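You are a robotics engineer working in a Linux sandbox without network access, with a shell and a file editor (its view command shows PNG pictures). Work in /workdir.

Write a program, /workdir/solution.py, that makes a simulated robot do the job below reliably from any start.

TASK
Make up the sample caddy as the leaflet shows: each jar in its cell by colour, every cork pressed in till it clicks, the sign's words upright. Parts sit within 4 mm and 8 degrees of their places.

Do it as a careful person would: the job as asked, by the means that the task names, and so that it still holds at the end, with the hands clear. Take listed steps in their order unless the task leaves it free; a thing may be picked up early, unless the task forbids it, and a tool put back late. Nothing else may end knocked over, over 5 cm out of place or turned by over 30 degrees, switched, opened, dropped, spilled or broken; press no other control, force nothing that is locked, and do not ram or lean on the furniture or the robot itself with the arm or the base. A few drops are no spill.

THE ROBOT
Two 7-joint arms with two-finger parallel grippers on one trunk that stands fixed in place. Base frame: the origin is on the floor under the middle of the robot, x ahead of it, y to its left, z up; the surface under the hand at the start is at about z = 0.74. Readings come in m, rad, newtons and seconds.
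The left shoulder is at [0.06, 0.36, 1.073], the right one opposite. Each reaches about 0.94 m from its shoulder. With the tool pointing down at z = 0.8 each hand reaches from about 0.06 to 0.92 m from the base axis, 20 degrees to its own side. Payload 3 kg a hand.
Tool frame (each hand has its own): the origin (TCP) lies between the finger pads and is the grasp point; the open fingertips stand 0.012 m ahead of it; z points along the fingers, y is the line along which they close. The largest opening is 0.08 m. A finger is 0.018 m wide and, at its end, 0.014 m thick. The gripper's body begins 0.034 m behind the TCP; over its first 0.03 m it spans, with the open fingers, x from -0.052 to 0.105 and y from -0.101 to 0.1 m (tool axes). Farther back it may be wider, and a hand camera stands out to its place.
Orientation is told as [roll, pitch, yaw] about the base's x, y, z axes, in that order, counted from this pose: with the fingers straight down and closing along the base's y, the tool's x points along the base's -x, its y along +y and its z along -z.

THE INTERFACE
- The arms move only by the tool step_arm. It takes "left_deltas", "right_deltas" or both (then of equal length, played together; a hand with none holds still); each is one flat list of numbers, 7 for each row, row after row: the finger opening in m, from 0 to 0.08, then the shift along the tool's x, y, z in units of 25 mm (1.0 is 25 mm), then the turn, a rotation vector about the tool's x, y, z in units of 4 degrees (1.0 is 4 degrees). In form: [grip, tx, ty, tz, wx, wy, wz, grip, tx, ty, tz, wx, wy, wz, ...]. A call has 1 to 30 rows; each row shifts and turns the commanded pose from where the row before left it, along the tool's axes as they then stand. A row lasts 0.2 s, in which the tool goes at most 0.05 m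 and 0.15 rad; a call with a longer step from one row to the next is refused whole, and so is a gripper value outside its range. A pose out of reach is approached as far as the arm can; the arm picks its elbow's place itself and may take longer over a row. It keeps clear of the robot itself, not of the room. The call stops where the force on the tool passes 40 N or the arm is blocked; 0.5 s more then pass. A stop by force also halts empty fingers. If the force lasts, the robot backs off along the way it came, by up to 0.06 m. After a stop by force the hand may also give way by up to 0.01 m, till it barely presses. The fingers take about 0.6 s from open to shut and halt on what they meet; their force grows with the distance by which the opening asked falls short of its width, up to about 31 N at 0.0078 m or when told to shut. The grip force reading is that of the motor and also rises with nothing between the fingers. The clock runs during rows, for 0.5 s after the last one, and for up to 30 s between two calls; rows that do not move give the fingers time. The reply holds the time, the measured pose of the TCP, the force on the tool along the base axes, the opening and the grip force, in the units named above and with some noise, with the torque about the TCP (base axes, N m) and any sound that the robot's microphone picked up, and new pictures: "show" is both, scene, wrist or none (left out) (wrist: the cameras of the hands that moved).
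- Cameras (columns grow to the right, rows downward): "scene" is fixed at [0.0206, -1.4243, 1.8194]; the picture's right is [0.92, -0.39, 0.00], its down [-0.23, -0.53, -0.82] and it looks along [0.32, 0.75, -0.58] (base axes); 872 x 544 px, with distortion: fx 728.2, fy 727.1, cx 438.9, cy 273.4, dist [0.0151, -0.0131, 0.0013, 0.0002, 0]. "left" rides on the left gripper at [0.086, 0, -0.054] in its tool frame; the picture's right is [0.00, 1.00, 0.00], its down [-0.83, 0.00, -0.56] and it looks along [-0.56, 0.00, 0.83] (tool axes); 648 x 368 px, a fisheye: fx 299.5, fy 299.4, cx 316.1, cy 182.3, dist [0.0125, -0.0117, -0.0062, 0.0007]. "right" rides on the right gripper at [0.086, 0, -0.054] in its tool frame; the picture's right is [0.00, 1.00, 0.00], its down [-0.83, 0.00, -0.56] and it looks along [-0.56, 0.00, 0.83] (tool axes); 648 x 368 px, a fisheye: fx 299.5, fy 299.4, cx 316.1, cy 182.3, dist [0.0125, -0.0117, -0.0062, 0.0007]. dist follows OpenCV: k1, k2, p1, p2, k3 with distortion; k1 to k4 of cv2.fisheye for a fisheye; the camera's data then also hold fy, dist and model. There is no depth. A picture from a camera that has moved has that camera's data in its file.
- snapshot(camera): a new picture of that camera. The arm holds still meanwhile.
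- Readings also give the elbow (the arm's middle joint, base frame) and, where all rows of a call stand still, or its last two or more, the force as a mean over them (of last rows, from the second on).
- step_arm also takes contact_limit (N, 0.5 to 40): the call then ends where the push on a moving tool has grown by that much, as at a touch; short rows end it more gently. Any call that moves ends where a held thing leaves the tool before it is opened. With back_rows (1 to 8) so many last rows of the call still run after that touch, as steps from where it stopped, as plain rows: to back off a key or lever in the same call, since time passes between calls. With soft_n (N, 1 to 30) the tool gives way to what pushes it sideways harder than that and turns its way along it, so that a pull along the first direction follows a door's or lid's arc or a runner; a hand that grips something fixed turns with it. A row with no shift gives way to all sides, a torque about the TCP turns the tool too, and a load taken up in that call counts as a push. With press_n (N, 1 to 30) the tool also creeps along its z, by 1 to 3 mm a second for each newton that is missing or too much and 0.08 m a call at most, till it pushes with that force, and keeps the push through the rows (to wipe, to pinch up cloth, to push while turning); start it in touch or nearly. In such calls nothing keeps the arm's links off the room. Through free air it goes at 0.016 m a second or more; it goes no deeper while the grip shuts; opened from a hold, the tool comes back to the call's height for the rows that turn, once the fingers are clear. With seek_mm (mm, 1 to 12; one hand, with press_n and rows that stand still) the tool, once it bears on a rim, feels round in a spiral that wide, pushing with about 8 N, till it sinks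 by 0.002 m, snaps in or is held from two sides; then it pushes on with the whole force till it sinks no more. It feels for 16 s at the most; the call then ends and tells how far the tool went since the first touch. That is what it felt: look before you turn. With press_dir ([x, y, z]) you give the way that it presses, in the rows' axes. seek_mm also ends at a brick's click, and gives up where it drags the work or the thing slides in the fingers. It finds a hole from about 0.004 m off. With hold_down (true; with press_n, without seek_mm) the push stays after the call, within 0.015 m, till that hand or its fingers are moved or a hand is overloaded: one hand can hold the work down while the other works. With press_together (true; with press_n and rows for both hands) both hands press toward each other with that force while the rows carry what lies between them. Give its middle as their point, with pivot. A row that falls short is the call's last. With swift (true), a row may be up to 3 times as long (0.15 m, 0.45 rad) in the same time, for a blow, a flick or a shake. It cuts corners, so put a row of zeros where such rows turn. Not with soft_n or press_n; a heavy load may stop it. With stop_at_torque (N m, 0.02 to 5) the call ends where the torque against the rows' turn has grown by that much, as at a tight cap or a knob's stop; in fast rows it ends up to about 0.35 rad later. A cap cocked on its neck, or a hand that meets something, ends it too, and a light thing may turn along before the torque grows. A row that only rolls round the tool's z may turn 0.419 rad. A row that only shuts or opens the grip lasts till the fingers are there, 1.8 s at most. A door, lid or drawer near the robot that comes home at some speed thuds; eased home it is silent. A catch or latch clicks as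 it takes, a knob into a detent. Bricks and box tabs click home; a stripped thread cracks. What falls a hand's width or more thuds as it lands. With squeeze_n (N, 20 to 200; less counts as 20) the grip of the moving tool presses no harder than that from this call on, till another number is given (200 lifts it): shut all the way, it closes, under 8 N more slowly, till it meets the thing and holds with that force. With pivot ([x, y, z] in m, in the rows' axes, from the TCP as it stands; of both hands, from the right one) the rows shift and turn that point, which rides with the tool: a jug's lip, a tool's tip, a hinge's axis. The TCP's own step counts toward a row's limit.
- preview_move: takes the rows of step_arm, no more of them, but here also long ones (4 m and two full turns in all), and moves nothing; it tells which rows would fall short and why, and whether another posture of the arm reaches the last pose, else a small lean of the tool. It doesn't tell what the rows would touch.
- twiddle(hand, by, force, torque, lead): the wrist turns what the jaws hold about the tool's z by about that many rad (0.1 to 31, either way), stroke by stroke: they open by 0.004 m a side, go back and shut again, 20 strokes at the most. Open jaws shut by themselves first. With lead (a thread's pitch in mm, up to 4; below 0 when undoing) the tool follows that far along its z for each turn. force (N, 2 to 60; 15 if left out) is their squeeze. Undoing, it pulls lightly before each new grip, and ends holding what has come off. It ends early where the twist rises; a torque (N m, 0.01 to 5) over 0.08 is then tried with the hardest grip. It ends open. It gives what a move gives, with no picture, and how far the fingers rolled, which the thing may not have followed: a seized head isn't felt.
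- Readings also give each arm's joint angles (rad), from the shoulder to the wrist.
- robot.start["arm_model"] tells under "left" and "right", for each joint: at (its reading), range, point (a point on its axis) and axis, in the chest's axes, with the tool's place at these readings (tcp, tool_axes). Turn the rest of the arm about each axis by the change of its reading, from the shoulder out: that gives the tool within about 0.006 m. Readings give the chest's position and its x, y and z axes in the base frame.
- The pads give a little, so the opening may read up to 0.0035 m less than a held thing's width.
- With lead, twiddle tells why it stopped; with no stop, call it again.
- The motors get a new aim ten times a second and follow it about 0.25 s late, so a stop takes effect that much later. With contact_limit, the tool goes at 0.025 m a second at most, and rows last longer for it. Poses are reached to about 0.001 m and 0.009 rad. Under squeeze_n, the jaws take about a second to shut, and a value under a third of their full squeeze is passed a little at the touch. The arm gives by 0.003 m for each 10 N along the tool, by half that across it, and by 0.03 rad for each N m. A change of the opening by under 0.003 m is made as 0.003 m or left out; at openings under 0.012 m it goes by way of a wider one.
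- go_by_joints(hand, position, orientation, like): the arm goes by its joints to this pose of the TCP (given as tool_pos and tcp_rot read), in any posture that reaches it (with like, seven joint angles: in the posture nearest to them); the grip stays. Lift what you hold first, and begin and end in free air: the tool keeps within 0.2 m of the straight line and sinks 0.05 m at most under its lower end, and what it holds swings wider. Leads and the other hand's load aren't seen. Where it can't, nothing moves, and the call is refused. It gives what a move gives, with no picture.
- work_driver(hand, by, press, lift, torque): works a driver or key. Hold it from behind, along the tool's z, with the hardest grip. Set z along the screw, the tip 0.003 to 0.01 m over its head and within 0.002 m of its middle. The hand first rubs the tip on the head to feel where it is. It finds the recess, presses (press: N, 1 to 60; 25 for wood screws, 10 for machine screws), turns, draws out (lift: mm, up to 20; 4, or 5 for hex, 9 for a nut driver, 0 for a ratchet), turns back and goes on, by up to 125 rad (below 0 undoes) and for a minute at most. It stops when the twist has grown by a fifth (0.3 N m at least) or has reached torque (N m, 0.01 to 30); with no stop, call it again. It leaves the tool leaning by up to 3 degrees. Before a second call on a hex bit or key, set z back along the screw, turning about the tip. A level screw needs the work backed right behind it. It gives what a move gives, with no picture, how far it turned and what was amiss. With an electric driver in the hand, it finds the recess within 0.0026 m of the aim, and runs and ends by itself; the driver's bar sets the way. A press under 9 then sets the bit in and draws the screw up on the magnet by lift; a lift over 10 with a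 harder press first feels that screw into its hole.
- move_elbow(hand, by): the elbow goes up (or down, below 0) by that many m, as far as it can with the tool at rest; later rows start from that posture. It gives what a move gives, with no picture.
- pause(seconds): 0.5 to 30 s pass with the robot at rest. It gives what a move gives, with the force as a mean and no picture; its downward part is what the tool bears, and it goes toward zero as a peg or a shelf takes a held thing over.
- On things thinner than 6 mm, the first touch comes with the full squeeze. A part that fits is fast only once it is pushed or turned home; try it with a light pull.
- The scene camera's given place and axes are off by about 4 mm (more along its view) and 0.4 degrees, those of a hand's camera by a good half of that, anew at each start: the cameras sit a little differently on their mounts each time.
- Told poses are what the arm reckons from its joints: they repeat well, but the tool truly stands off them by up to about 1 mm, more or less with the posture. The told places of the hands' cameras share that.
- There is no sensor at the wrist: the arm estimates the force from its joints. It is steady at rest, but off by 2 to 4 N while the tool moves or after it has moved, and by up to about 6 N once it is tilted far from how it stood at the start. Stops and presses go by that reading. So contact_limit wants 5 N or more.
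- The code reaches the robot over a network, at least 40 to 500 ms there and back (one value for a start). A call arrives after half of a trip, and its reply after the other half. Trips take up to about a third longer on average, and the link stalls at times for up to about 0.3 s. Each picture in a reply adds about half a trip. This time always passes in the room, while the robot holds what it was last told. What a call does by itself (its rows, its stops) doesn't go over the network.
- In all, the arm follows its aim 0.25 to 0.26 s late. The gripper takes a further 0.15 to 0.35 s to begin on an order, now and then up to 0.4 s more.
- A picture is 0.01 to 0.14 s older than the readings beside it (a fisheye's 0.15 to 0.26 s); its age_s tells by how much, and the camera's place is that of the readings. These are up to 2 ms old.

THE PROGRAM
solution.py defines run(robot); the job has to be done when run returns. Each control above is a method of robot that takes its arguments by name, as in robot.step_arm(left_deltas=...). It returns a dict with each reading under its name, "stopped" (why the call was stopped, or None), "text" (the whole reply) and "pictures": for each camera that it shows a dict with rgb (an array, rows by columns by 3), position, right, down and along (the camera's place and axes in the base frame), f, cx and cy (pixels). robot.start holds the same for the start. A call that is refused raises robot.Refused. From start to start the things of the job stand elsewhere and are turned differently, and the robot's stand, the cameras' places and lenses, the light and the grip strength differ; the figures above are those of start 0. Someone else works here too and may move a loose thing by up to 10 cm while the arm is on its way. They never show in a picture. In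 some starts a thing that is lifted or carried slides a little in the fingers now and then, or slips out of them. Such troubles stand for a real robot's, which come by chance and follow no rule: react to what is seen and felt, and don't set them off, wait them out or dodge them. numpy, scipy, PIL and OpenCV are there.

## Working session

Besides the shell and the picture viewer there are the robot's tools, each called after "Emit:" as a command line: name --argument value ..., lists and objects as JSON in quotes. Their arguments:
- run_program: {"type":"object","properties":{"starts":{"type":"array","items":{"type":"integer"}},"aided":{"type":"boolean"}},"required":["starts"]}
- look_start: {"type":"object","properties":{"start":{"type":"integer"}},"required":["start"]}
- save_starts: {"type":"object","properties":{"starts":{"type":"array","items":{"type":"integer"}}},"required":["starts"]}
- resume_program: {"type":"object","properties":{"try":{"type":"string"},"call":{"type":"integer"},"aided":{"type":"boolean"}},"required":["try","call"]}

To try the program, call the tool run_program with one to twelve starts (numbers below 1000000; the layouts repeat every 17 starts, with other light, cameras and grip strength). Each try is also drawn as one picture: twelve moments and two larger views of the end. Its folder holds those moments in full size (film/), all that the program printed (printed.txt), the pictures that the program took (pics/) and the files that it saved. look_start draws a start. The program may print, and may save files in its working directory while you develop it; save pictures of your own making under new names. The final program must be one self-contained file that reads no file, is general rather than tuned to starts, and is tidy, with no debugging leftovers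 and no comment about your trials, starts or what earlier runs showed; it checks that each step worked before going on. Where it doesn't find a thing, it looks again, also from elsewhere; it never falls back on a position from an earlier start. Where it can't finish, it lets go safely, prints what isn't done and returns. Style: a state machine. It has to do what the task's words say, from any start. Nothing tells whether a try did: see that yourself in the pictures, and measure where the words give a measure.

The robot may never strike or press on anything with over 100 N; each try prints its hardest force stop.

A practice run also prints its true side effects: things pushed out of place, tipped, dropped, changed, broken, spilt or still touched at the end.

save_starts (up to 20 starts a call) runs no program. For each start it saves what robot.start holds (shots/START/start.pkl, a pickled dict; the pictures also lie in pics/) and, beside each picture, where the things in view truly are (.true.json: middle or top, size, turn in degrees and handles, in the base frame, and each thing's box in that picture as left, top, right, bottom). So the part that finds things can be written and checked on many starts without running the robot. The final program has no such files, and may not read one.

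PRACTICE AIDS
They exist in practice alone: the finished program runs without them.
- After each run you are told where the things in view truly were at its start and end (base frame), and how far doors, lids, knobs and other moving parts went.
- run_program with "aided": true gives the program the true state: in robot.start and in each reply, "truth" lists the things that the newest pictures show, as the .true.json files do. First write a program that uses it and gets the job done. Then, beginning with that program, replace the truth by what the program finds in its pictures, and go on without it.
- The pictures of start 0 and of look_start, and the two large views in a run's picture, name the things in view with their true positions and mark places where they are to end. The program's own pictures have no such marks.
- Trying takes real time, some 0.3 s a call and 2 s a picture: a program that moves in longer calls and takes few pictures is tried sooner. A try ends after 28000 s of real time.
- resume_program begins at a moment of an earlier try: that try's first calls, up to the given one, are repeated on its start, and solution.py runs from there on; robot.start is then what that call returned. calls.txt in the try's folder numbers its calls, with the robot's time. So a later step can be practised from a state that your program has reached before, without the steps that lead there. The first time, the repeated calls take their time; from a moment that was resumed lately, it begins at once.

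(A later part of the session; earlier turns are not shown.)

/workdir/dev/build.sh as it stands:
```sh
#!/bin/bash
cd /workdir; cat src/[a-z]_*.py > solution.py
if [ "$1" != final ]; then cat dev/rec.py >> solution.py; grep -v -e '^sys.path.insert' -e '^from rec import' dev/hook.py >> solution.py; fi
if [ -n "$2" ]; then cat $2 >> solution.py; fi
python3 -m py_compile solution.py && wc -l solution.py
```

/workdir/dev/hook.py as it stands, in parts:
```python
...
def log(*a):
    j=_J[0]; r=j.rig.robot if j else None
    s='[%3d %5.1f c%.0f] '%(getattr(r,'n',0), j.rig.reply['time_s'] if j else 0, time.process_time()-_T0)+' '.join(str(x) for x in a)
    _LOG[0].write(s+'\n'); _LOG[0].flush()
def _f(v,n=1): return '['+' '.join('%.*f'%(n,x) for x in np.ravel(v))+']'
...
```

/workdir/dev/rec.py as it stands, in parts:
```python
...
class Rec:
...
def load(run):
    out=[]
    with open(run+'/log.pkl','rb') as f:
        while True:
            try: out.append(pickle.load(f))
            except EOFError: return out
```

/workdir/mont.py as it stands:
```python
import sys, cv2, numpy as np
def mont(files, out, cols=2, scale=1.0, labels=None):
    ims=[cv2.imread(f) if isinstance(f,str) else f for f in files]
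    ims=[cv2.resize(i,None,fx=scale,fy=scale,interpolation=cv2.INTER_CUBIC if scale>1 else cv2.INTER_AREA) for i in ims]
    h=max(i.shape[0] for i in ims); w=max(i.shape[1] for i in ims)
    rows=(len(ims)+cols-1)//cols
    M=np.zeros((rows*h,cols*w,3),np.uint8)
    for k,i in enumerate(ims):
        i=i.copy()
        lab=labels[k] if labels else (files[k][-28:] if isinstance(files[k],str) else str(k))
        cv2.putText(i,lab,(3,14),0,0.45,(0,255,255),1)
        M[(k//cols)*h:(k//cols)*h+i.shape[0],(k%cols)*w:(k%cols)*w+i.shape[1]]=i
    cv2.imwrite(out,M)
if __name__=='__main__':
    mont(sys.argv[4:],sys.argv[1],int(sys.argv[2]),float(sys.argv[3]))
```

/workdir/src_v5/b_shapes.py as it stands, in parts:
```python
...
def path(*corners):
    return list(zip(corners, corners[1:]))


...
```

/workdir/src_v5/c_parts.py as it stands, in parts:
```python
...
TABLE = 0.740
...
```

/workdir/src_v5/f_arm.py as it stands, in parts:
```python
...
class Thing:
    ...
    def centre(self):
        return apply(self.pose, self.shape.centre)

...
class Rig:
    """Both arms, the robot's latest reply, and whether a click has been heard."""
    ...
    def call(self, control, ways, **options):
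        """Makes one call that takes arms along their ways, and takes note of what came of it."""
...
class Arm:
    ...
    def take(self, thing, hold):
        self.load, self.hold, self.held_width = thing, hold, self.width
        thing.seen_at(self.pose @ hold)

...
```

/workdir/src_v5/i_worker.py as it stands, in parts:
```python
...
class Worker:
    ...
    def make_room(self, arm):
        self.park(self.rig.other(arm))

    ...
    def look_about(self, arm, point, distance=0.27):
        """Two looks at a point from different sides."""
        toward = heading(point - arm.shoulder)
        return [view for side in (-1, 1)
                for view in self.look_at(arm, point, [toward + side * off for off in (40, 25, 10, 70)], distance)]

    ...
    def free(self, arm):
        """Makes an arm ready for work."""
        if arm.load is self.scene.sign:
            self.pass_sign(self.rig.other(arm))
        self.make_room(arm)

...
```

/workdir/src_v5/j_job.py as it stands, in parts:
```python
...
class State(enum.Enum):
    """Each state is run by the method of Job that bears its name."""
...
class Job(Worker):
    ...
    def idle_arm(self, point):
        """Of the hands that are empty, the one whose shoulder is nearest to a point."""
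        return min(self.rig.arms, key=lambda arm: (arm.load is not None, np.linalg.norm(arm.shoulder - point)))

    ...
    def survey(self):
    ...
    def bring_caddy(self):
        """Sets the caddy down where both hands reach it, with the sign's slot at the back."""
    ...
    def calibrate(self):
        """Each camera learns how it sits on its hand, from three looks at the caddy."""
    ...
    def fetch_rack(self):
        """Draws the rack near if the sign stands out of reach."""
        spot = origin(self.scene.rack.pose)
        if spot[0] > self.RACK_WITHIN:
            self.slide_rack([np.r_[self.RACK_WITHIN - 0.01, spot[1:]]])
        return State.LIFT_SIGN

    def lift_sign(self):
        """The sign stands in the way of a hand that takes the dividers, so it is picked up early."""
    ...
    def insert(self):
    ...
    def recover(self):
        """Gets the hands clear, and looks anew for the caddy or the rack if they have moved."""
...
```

View /workdir/v/a.png

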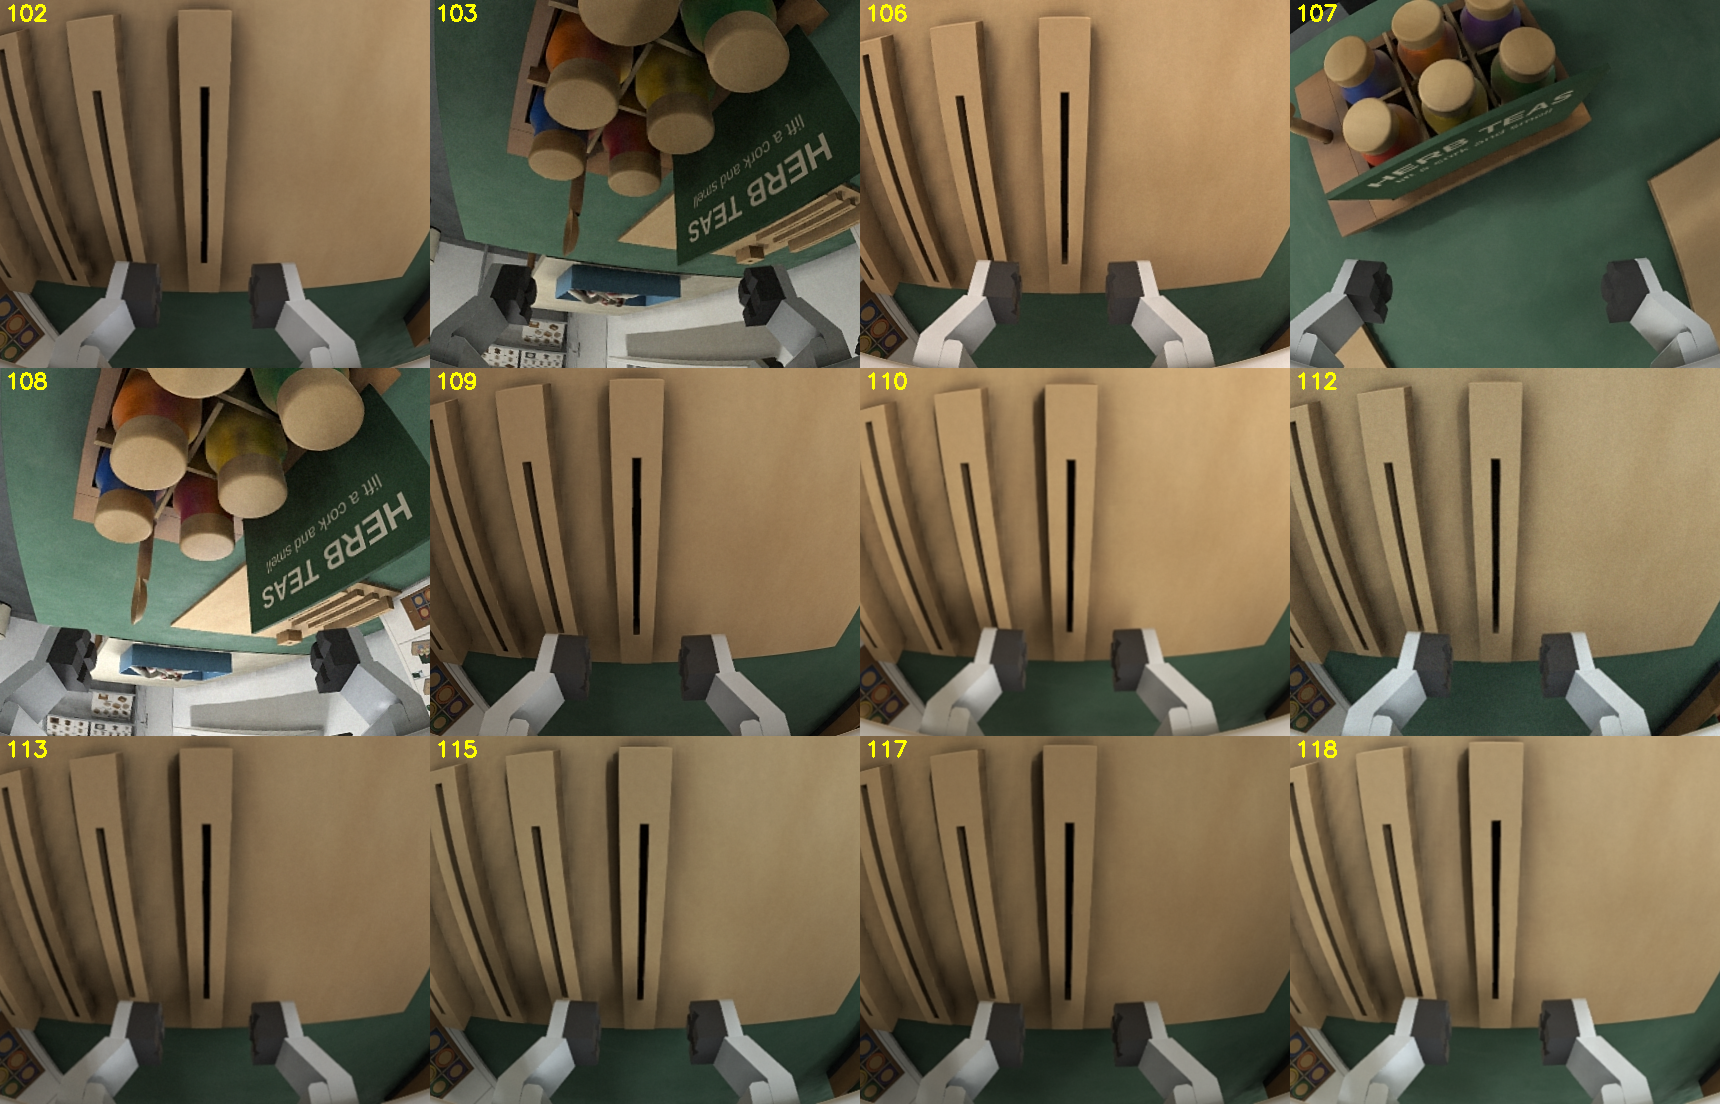

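```bash
cd /workdir; grep -l "slipped out" runs/*/log.txt | while read f; do grep -n "slipped out" $f | while IFS=: read n rest; do echo "--- $f $rest"; sed -n "$((n-7)),$((n-1))p" $f | grep -v settle | cut -c1-190 | tail -5; done; done | head -150
```

```text
--- runs/011_start13/log.txt [148 321.3 c14] TROUBLE the blue jar has slipped out of the fingers
[144 313.9 c14]   see_round blue jar True [748.4 420.7 748.0] tilt 0.0 yaw 0.0  | vs truth [-0.6 0.7 0.0] tilt 0 yaw 52.0
[145 315.5 c14]   play l 1   [748.2 420.9 836.7] err [-0.2 0.2 0.2] [0.37 0.20 -0.32] w 59.1 F [-0.7, -1.1, -1.3] 
[146 317.3 c14]   play l 4  {'contact_limit': 9} [748.5 420.5 806.4] err [0.1 -0.2 -0.1] [0.37 0.20 -0.32] w 59.1 F [-0.8, -2.6, -2.6] 
[147 319.3 c14]   play l 1   [748.8 420.5 807.1] err [0.4 -0.2 0.6] [0.28 0.28 -0.32] w 30.9 F [-0.1, -2.5, 0.2] 
[147 319.3 c14] == insert blue jar
--- runs/011_start13/log.txt [171 372.6 c17] TROUBLE the orange jar has slipped out of the fingers
[167 366.0 c17]   see_round orange jar True [687.3 344.8 748.0] tilt 0.0 yaw 0.0  | vs truth [-0.7 0.8 0.0] tilt 0 yaw -94.0
[168 367.6 c17]   play l 1   [686.9 345.0 836.9] err [-0.4 0.2 0.4] [0.24 0.08 -0.32] w 59.1 F [-1.8, -1.6, -2.6] 
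[169 369.4 c17]   play l 4  {'contact_limit': 9} [686.7 344.8 806.3] err [-0.6 0.0 -0.2] [0.24 0.08 -0.32] w 59.1 F [-1.6, -1.3, -1.8] 
[170 370.9 c17]   play l 1   [687.0 344.9 807.4] err [-0.3 0.1 0.9] [0.24 0.08 -0.32] w 30.6 F [-1.4, -1.7, 0.4] 
[170 370.9 c17] == insert orange jar
--- runs/011_start13/log.txt [328 781.4 c110] TROUBLE the sign has slipped out of the fingers
[325 761.6 c109] == find cork of the purple jar
[326 777.0 c110]   play l 9 L  [519.1 120.4 999.0] err [-0.9 0.4 -1.0] [-0.14 0.01 -0.08] w 2.4 F [-0.8, -0.6, -2.5]  | vs truth [-0.0 -0.1 -0.5] tilt 42 yaw 35.0
[326 777.0 c110]   play r 9 L  [521.4 -420.3 999.6] err [1.4 -0.3 -0.4] [0.11 0.33 0.46] w 80.1 F [1.5, 0.9, 1.8] 
[327 779.3 c110]   play l 6 L  [719.6 120.8 999.0] err [-0.4 0.8 -1.0] [-0.11 -0.04 -0.08] w 2.4 F [0.0, -0.5, -3.0]  | vs truth [0.5 0.3 -0.5] tilt 42 yaw 35.0
[327 779.3 c110]   play r 6 L  [721.7 -418.6 999.2] err [0.0 0.0 0.0] [0.13 0.20 0.48] w 80.1 F [-0.5, 1.9, 1.0] 
--- runs/014_start44/log.txt [133 302.0 c11] TROUBLE the green jar has slipped out of the fingers
[129 294.7 c11]   see_round green jar True [579.9 274.3 748.0] tilt 0.0 yaw 0.0  | vs truth [-0.1 1.3 0.0] tilt 0 yaw -90.0
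[130 296.4 c11]   play l 1   [580.4 274.0 835.7] err [0.5 -0.3 -0.8] [-0.20 -0.20 -0.32] w 59.2 F [0.3, 0.2, 0.1] j3 -0.4 
[131 298.3 c11]   play l 4  {'contact_limit': 9} [580.7 273.8 805.2] err [0.8 -0.5 -1.3] [-0.20 -0.20 -0.32] w 59.2 F [-0.6, 0.2, 0.6] j3 -0.4 
[132 300.1 c11]   play l 1   [581.2 273.5 807.4] err [1.3 -0.8 0.9] [-0.53 0.20 -0.26] w 30.8 F [-2.2, 0.3, 4.5] j3 -0.4 
[132 300.1 c11] == insert green jar
--- runs/014_start45/log.txt [ 90 219.5 c9] TROUBLE the second short divider has slipped out of the fingers
[ 86 213.0 c9]   play r 1   [741.6 -222.6 815.0] err [0.4 0.5 -0.0] [0.11 -0.00 0.08] w 32.0 F [-2.1, 0.7, -0.5] j3 0.1 
[ 87 215.0 c9]   play r 4  {'contact_limit': 9} [741.7 -222.5 785.3] err [0.5 0.6 0.3] [0.11 -0.00 0.08] w 32.0 F [-1.8, 0.4, -1.2] j3 0.1 
[ 88 216.3 c9]   play r 1   [741.9 -222.7 785.2] err [0.7 0.4 0.2] [0.11 0.00 0.19] w 2.3 F [-0.6, 0.9, -1.1] j3 0.1 
[ 89 217.9 c9]   play r 3  {'contact_limit': 15} [741.7 -222.6 804.4] err [0.5 0.5 -0.6] [0.11 -0.00 0.08] w 2.3 F [-1.3, -0.6, -2.8] j3 0.1  | vs truth [-1.3 0.0 0.2] tilt 0 yaw -90.0
[ 89 217.9 c9] == insert second short divider
--- runs/014_start45/log.txt [243 594.8 c18] TROUBLE the orange jar has slipped out of the fingers
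[239 588.3 c18]   see_round orange jar True [610.8 277.2 748.0] tilt 0.0 yaw 0.0  | vs truth [0.8 0.2 0.0] tilt 0 yaw 100.0
[240 589.9 c18]   play l 1   [610.9 277.9 836.5] err [0.1 0.7 0.0] [-0.00 -0.16 -0.08] w 59.0 F [1.3, -0.4, -0.5] j3 0.2 
[241 591.9 c18]   play l 4  {'contact_limit': 9} [611.0 277.8 806.5] err [0.2 0.6 0.0] [-0.00 -0.16 -0.20] w 59.0 F [-0.4, -0.5, 0.9] j3 0.1 
[242 593.2 c18]   play l 1   [611.1 278.2 807.0] err [0.3 1.0 0.5] [-0.08 -0.24 -0.08] w 31.7 F [0.7, 0.2, 1.4] j3 0.1 
[242 593.2 c18] == insert orange jar
--- runs/014_start45/log.txt [329 821.7 c24] TROUBLE the purple jar has slipped out of the fingers
[325 814.6 c24]   see_round purple jar True [792.7 180.3 748.0] tilt 0.0 yaw 0.0  | vs truth [0.7 0.3 0.0] tilt 0 yaw -97.0
[326 816.3 c24]   play l 1   [792.5 179.4 835.9] err [-0.2 -0.9 -0.6] [0.24 0.24 0.02] w 59.0 F [0.1, 0.1, -1.5] j3 0.1 
[327 818.2 c24]   play l 4  {'contact_limit': 9} [792.5 179.4 806.3] err [-0.2 -0.9 -0.2] [0.00 -0.16 0.02] w 59.0 F [0.1, -1.2, 1.0] j3 0.1 
[328 819.8 c24]   play l 1   [793.0 179.6 807.7] err [0.3 -0.7 1.2] [0.12 -0.12 0.02] w 30.2 F [1.2, -1.3, 0.8] j3 0.1 
[328 819.8 c24] == insert purple jar
--- runs/014_start46/log.txt [241 576.9 c26] TROUBLE the cork of the yellow jar has slipped out of the fingers
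[237 567.9 c26]   see_round cork of the yellow jar True [781.8 -439.5 740.0] tilt 0.0 yaw 0.0  | vs truth [1.8 -0.5 0.5] tilt 0 yaw 173.0
[238 569.8 c26]   play r 2   [782.3 -439.4 791.4] err [0.5 0.1 -0.1] [0.03 -0.11 0.41] w 47.9 F [-1.4, 0.4, -2.0] j3 0.1 
[239 571.7 c26]   play r 4  {'contact_limit': 9} [782.5 -439.2 761.5] err [0.7 0.3 0.0] [0.03 -0.11 0.41] w 47.9 F [-1.1, 0.4, -1.1] j3 0.1 
[240 573.6 c26]   play r 1   [782.4 -439.3 761.4] err [0.6 0.2 -0.1] [0.03 -0.11 0.41] w 30.2 F [-1.1, 0.3, -1.3] j3 0.1 
[240 573.6 c26] == insert cork of the yellow jar
--- runs/015_start51/log.txt [344 763.1 c78] TROUBLE the sign has slipped out of the fingers
[341 753.0 c77]   see_caddy  | vs truth [-0.7 1.3 0.0] tilt 0 yaw -89.0
[341 753.0 c77] == take spoon
[342 757.9 c77]   play r 17 L  [741.4 -539.4 966.5] err [0.0 0.7 0.3] [-0.23 -0.00 0.23] w 32.2 F [0.3, 0.2, 1.8] j3 -0.1 
[343 761.8 c78]   play r 15 L  [746.3 -539.9 902.8] err [-0.0 0.8 0.8] [-0.40 -0.01 0.14] w 32.2 F [0.3, -0.5, 1.3] j3 0.2 
--- runs/015_start57/log.txt [375 824.6 c26] TROUBLE the green jar has slipped out of the fingers
[371 818.1 c26]   see_round green jar True [448.8 269.5 740.0] tilt 0.0 yaw 0.0  | vs truth [1.8 -0.5 0.0] tilt 0 yaw 47.0
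[372 819.6 c26]   play l 1   [449.1 269.1 828.6] err [0.3 -0.4 0.1] [-0.01 0.16 -0.11] w 58.0 F [0.9, -0.3, -0.8] j3 0.0 
[373 821.4 c26]   play l 4  {'contact_limit': 9} [449.4 268.6 798.4] err [0.6 -0.9 -0.1] [-0.01 0.16 -0.11] w 58.0 F [0.8, 0.5, -0.4] j3 0.0 
[374 823.1 c26]   play l 1   [449.3 268.9 799.9] err [0.5 -0.6 1.4] [-0.09 0.07 -0.11] w 30.2 F [-1.1, 0.3, 4.1] j3 0.0 
[374 823.1 c26] == insert green jar
--- runs/015_start60/log.txt [118 268.1 c15] TROUBLE the red jar has slipped out of the fingers
[115 260.9 c15]   play l 1   [670.5 467.4 828.8] err [0.2 0.5 0.3] [-0.16 -0.01 0.07] w 58.5 F [1.2, -0.3, -0.4] j3 -0.5 
[116 262.7 c15]   play l 4  {'contact_limit': 9} [670.5 467.2 798.5] err [0.2 0.3 0.0] [-0.25 0.06 0.07] w 58.5 F [0.6, 0.4, 1.3] j3 -0.4 
[117 263.8 c15]   play l 1   [670.5 467.2 799.1] err [0.0 0.0 0.0] [0.00 0.00 0.00] w 31.4 F [0.5, 1.3, 0.9] j3 -0.4 
[117 263.8 c15]     TEXT ['stopped in row 1 (left hand): the force on the tool passed its limit at 40 N (the readings are from after the ']
[117 263.8 c15] == insert red jar
--- runs/018_start103/log.txt [108 279.9 c19] TROUBLE the red jar has slipped out of the fingers
[104 272.5 c19]   see_round red jar True [563.7 452.0 748.0] tilt 0.0 yaw 0.0 
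[105 274.2 c19]   play l 1   [563.6 452.4 838.1] err [-0.1 0.4 0.1] [-0.09 -0.07 -0.19] w 58.1 F [-0.5, -1.6, 1.5] j3 -0.6 
[106 276.1 c19]   play l 4  {'contact_limit': 9} [563.8 451.6 807.7] err [0.1 -0.4 -0.3] [-0.09 -0.07 -0.19] w 58.1 F [0.4, -1.4, 1.4] j3 -0.5 
[107 278.2 c19]   play l 1   [563.7 451.8 807.8] err [0.0 -0.2 -0.2] [-0.09 -0.07 -0.19] w 31.2 F [0.4, -1.0, 1.3] j3 -0.5 
[107 278.2 c19] == insert red jar
--- runs/018_start117/log.txt [164 414.8 c25] TROUBLE the orange jar has slipped out of the fingers
[160 407.5 c25]   see_round orange jar True [618.5 228.1 748.0] tilt 0.0 yaw 0.0 
[161 409.4 c25]   play l 1   [617.5 227.2 837.2] err [-1.0 -0.9 -0.8] [-0.16 -0.01 -0.07] w 58.0 F [0.8, 0.9, 2.6] j3 -0.4 
[162 411.4 c25]   play l 4  {'contact_limit': 9} [617.6 227.2 807.0] err [-0.9 -0.9 -1.0] [-0.16 -0.01 -0.07] w 58.0 F [-0.4, 0.7, 2.2] j3 -0.3 
[163 413.0 c25]   play l 1   [617.6 227.3 807.2] err [-0.9 -0.8 -0.8] [-0.16 -0.01 -0.07] w 31.4 F [-0.4, 0.9, 2.1] j3 -0.3 
[163 413.0 c25] == insert orange jar
--- runs/018_start117/log.txt [278 700.0 c60] TROUBLE the cork of the orange jar has slipped out of the fingers
[274 691.1 c60]   see_round cork of the orange jar True [655.2 -152.9 748.0] tilt 0.0 yaw 0.0 
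[275 693.1 c60]   play r 1   [655.5 -152.8 800.0] err [0.3 0.1 0.5] [-0.45 0.20 -0.08] w 48.1 F [-1.7, -0.3, 1.8] j3 0.2 
[276 695.1 c60]   play r 4  {'contact_limit': 9} [655.6 -153.2 770.3] err [0.4 -0.3 0.8] [-0.45 0.20 -0.08] w 48.1 F [-0.3, 0.1, 1.5] j3 0.2 
[277 697.0 c60]   play r 1   [655.5 -153.2 770.4] err [0.3 -0.3 0.9] [-0.45 0.20 -0.08] w 30.0 F [-0.3, 0.1, 1.5] j3 0.2 
[277 697.0 c60] == insert cork of the orange jar
```

```bash
cd /workdir; cat dev/vz.py | head -80; python3 - <<'E'
import sys; sys.path.insert(0,'/workdir/dev')
from rec import load
L=load('runs/014_start45')
print(L[90][2]['text'][-700:]); print([t for t in L[92][2]['truth'] if 'div' in t['name']])
L=load('runs/015_start51')
print(L[344][2]['text'][-500:]); print([t for t in L[360][2]['truth'] if 'sign' in t['name'] or 'spoon' in t['name']])
for i in (100,200,300,342,343): print(i,L[i][2]['left_gripper_width'],L[i][2]['left_tool_pos'],[ (t['centre'],t['tilt']) for t in L[i][2].get('truth',[]) if 'sign' in t['name']])
E
```

```text
import sys,glob,os,time
sys.path.insert(0,'/workdir'); sys.path.insert(0,'/workdir/dev')
os.environ['OPENBLAS_NUM_THREADS']='1'
for f in sorted(glob.glob('/workdir/src/[a-z]_*.py')): exec(compile(open(f).read(),f,'exec'))
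from rec import load,unpack
from mont import mont
np.set_printoptions(precision=4,suppress=True,linewidth=160)
def tpose(r,h): return frame(r[h+'_tool_pos'],Rotation.from_euler('xyz',r[h+'_tcp_rot']).as_matrix()@np.diag([-1.,1,-1]))
GAINS={'left':np.ones(3,np.float32),'right':np.ones(3,np.float32)}
def views_of(r,mounts=None):
    r=unpack(r); bl=[(hand_shape(round(r[h+'_gripper_width']*1000)),tpose(r,h)) for h in ('left','right')]
    out=[]
    for h in ('left','right'):
        if h in (r.get('pictures') or {}):
            v=View(r['pictures'][h],np.eye(4) if mounts is None else mounts[h],GAINS[h],bl); v.side=h; v.tool=tpose(r,h); out.append(v)
    return out
def draw(view,things,scale=2,crop=None,gain=1.3,others=(),rot=True):
    im=cv2.resize(np.clip(view.rgb[:,:,::-1]*gain,0,255).astype(np.uint8),None,fx=scale,fy=scale,interpolation=cv2.INTER_CUBIC)
    allp=[]
    for shape,pose in things:
        px=view.edges_of(shape,pose,others)[1]; allp.append(px)
        for u in px: cv2.circle(im,tuple(int(x*16) for x in (u+.5)*scale-.5),12,(255,255,0),-1,16,4)
    if crop:
        c=view.project(apply(things[0][1],things[0][0].centre)[None])[0]
        w,h=crop if isinstance(crop,tuple) else (crop,crop)
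        im=cv2.getRectSubPix(im,(int(w*scale),int(h*scale)),tuple(float(x) for x in np.round(c*scale)))
    return cv2.rotate(im,cv2.ROTATE_180) if rot else im
def truths(L,i=None):
    out={}
    for l in (L[:5] if i is None else [L[i]]):
        for t in l[2].get('truth',[]):
            if not any(n==t['name'] and np.linalg.norm(np.subtract(c,t['centre']))<.01 for n,c in out): out[(t['name'],tuple(t['centre']))]=t
    return list(out.values())
def ortho(view,z,xr,yr,res=.001,gain=1.2):
    xs=np.arange(xr[1],xr[0],-res); ys=np.arange(yr[1],yr[0],-res)
    P=np.stack(np.meshgrid(xs,ys,[z],indexing='ij'),-1)[:,:,0]
    return np.clip(sample(view.rgb[:,:,::-1].copy(),view.project(P))*gain,0,255).astype(np.uint8)
import pickle
def loadn(run,upto=10**9):
    out=[]
    with open('/workdir/runs/'+run+'/log.pkl','rb') as f:
        while len(out)<=upto:
            try: l=pickle.load(f)
            except EOFError: break
            if 'refused' not in l[2]: out.append(l)
    for h in GAINS: GAINS[h]=white_balance(unpack(out[0][2])['pictures'][h])
    return out
import re
def mounts_of(run):
    """mounts from the log (order of calibration read from the preceding play line)"""
    L=open('/workdir/runs/'+run+'/log.txt').read().split('\n'); M={}; side=None
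    for l in L:
        m=re.search(r'play (\w) ',l)
        if m: side={'l':'left','r':'right'}[m.group(1)]
        m=re.search(r'mount \[(.*?)\] \[(.*?)\]',l)
        if m: M[side]=frame(np.array(m.group(1).split(),float)/1000,rotation(np.radians(np.array(m.group(2).split(),float))))
    return M
left_joint angles: [0.087, -0.604, -0.183, 2.777, -0.126, 0.962, -1.042]
left_elbow: [-0.0511, 0.3851, 1.3787]
right_tool_pos: [0.6675, -0.173, 0.84]
right_tcp_rot: [-0.005, -0.003, 1.223]
right_ft_force: [-1.1, 0.1, -0.3]
right_moment: [0.07, -0.03, 0.09]
right_gripper_width: 0.0
right_grip_force: 21.1
right_joint angles: [0.22, 0.576, 0.082, 1.888, -0.072, 0.675, -0.878]
right_elbow: [0.2939, -0.301, 1.2931]
right joints allow a turn about the tool's z of: [3.491, -3.316]
chest position: [-0.0, -0.0001, 1.0732]
chest axes: [[1.0, 0.0, -0.0002], [0.0, 1.0, 0.0002], [0.0002, -0.0002, 1.0]]
stopped in row 4 (right hand): the held thing left the tool; the commanded pose is now the measured one
[{'name': 'long divider', 'centre': [0.403, 0.038, 0.774], 'size': [0.151, 0.003, 0.04], 'yaw': -90.0, 'tilt': 0, 'foot_top_z': [0.754, 0.794]}, {'name': 'short divider', 'centre': [0.715, -0.205, 0.758], 'size': [0.102, 0.003, 0.04], 'yaw': -90.0, 'tilt': 62, 'foot_top_z': [0.747, 0.769]}, {'name': 'short divider', 'centre': [0.403, 0.062, 0.774], 'size': [0.102, 0.003, 0.04], 'yaw': -180.0, 'tilt': 0, 'foot_top_z': [0.754, 0.794]}]
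t_force: [0.0, 0.2, 2.5]
right_moment: [0.07, -0.1, -0.03]
right_gripper_width: 0.0322
right_grip_force: 0.1
right_joint angles: [-0.38, 0.726, 0.152, 1.529, -0.127, 0.895, -1.784]
right_elbow: [0.3161, -0.449, 1.2551]
right joints allow a turn about the tool's z of: [4.363, -2.094]
chest position: [0.0, 0.0001, 1.0729]
chest axes: [[1.0, 0.0, 0.0], [0.0, 1.0, 0.0], [0.0, 0.0, 1.0]]
heard: thud
stopped in row 1 (left hand): the held thing left the tool; the commanded pose is now the measured one
[{'name': 'sample spoon', 'centre': [0.403, -0.258, 0.808], 'size': [0.025, 0.01, 0.109], 'yaw': -89.0, 'tilt': 0, 'foot_top_z': [0.754, 0.863]}, {'name': 'header sign', 'centre': [0.39, 0.386, 0.741], 'size': [0.13, 0.003, 0.115], 'yaw': -60.0, 'tilt': 90, 'foot_top_z': [0.74, 0.743]}]
100 0.0025 [0.4608, 0.0311, 1.005] [([0.461, 0.003, 0.956], 0)]
200 0.0025 [0.4696, 0.3714, 1.0201] [([0.47, 0.371, 0.962], 30)]
300 0.0025 [0.4696, 0.3711, 1.02] [([0.47, 0.371, 0.962], 30)]
342 0.0025 [0.4698, 0.3706, 1.0199] [([0.47, 0.37, 0.962], 30)]
343 0.0025 [0.4698, 0.3705, 1.0199] [([0.47, 0.37, 0.962], 30)]
```

```bash
cd /workdir; cat > dev/drop.py <<'E'
# ---- dev: forced drops.  _DROPS: {part name: rows of free flight after the grip at which it falls}
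_DROPS={}; _flown=collections.Counter()
_play0=Rig.play
def _let_fall(rig,arm,way):
    log('  FORCED DROP',arm.load.name,len(way))
    rows=arm.rows(way)
    for k in range(max(0,len(way)-2),len(way)): rows[7*k]=0.012
    thing=arm.load; del _DROPS[thing.name]
    rig.call(rig.robot.step_arm,{arm:way},**{arm.side+'_deltas':rows})
    _play0(rig,{arm:[arm.aim]})
def _play_drop(rig,ways,look=False,**o):
    for arm,way in ways.items():
        if arm.load and arm.load.name in _DROPS and not o and len(way)>3:
            left=_DROPS[arm.load.name]-_flown[arm.load.name]; _flown[arm.load.name]+=len(way)
            if left<=len(way): _let_fall(rig,arm,way[:min(30,max(1,left))])
    return _play0(rig,ways,look,**o)
Rig.play=_play_drop
def _rng(robot): return np.random.default_rng(int(abs(robot.start['left_tool_pos'][0]*1e4+robot.start['pictures']['left']['f']*1e3)))
E
cat > /tmp/x2.py <<'E'
def _true_near(j,key,spot):
    tr=[t for t in j.rig.reply.get('truth',[]) if key in t['name'] and t['tilt']>3 and t['centre'][2]<.88]
    return min(tr,key=lambda t:np.linalg.norm(np.subtract(t['centre'],spot))) if tr else None
def _inspect(j,part,key):
    j.resume=State.CHOOSE; j.recover()
    spot=np.r_[part.centre[:2],TABLE+.02]; arm=j.idle_arm(spot); j.make_room(arm); arm.opening=.08
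    j.look_about(arm,spot); n=j.rig.robot.n
    t=_true_near(j,key,spot); log('DATA',part.name,'wide',n-1,n,'spot',_f(spot,3),t)
    if t:
        j.look_about(arm,np.array(t['centre']),.17); log('DATA',part.name,'close',j.rig.robot.n,_true_near(j,key,t['centre']))
def run(robot):
    _LOG[0]=open('log.txt','w'); j=Job(Rec(robot)); _J[0]=j; s=j.scene; rng=_rng(robot)
    try:
        j.survey(); j.bring_caddy(); j.calibrate(); j.fetch_rack(); j.lift_sign()
        if rng.random()<.5:
            _DROPS['sign']=int(rng.integers(2,9))
            try: j.free(j.right)
            except Trouble: _inspect(j,s.sign,'sign')
            order=[s.spoon]
        else: order=[s.dividers[0],s.dividers[int(rng.integers(1,3))],s.spoon]
        for part in order:
            j.part=part
            try:
                j.take(); _DROPS[part.name]=int(rng.integers(2,7) if rng.random()<.7 else rng.integers(7,14)); j.insert()
            except Trouble:
                _inspect(j,part,part.name.split()[-1] if part is s.spoon else ' '.join(part.name.split()[-2:]))
        if j.left.load:
            _DROPS['sign']=0
            try: _let_fall(j.rig,j.left,[j.left.aim])
            except Trouble: _inspect(j,s.sign,'sign')
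    except Exception: log(traceback.format_exc()); print('EXC',traceback.format_exc().splitlines()[-1][:200])
E
cat dev/drop.py /tmp/x2.py > /tmp/x.py; bash dev/build.sh dev /tmp/x.py
```

```text
2283 solution.py
```

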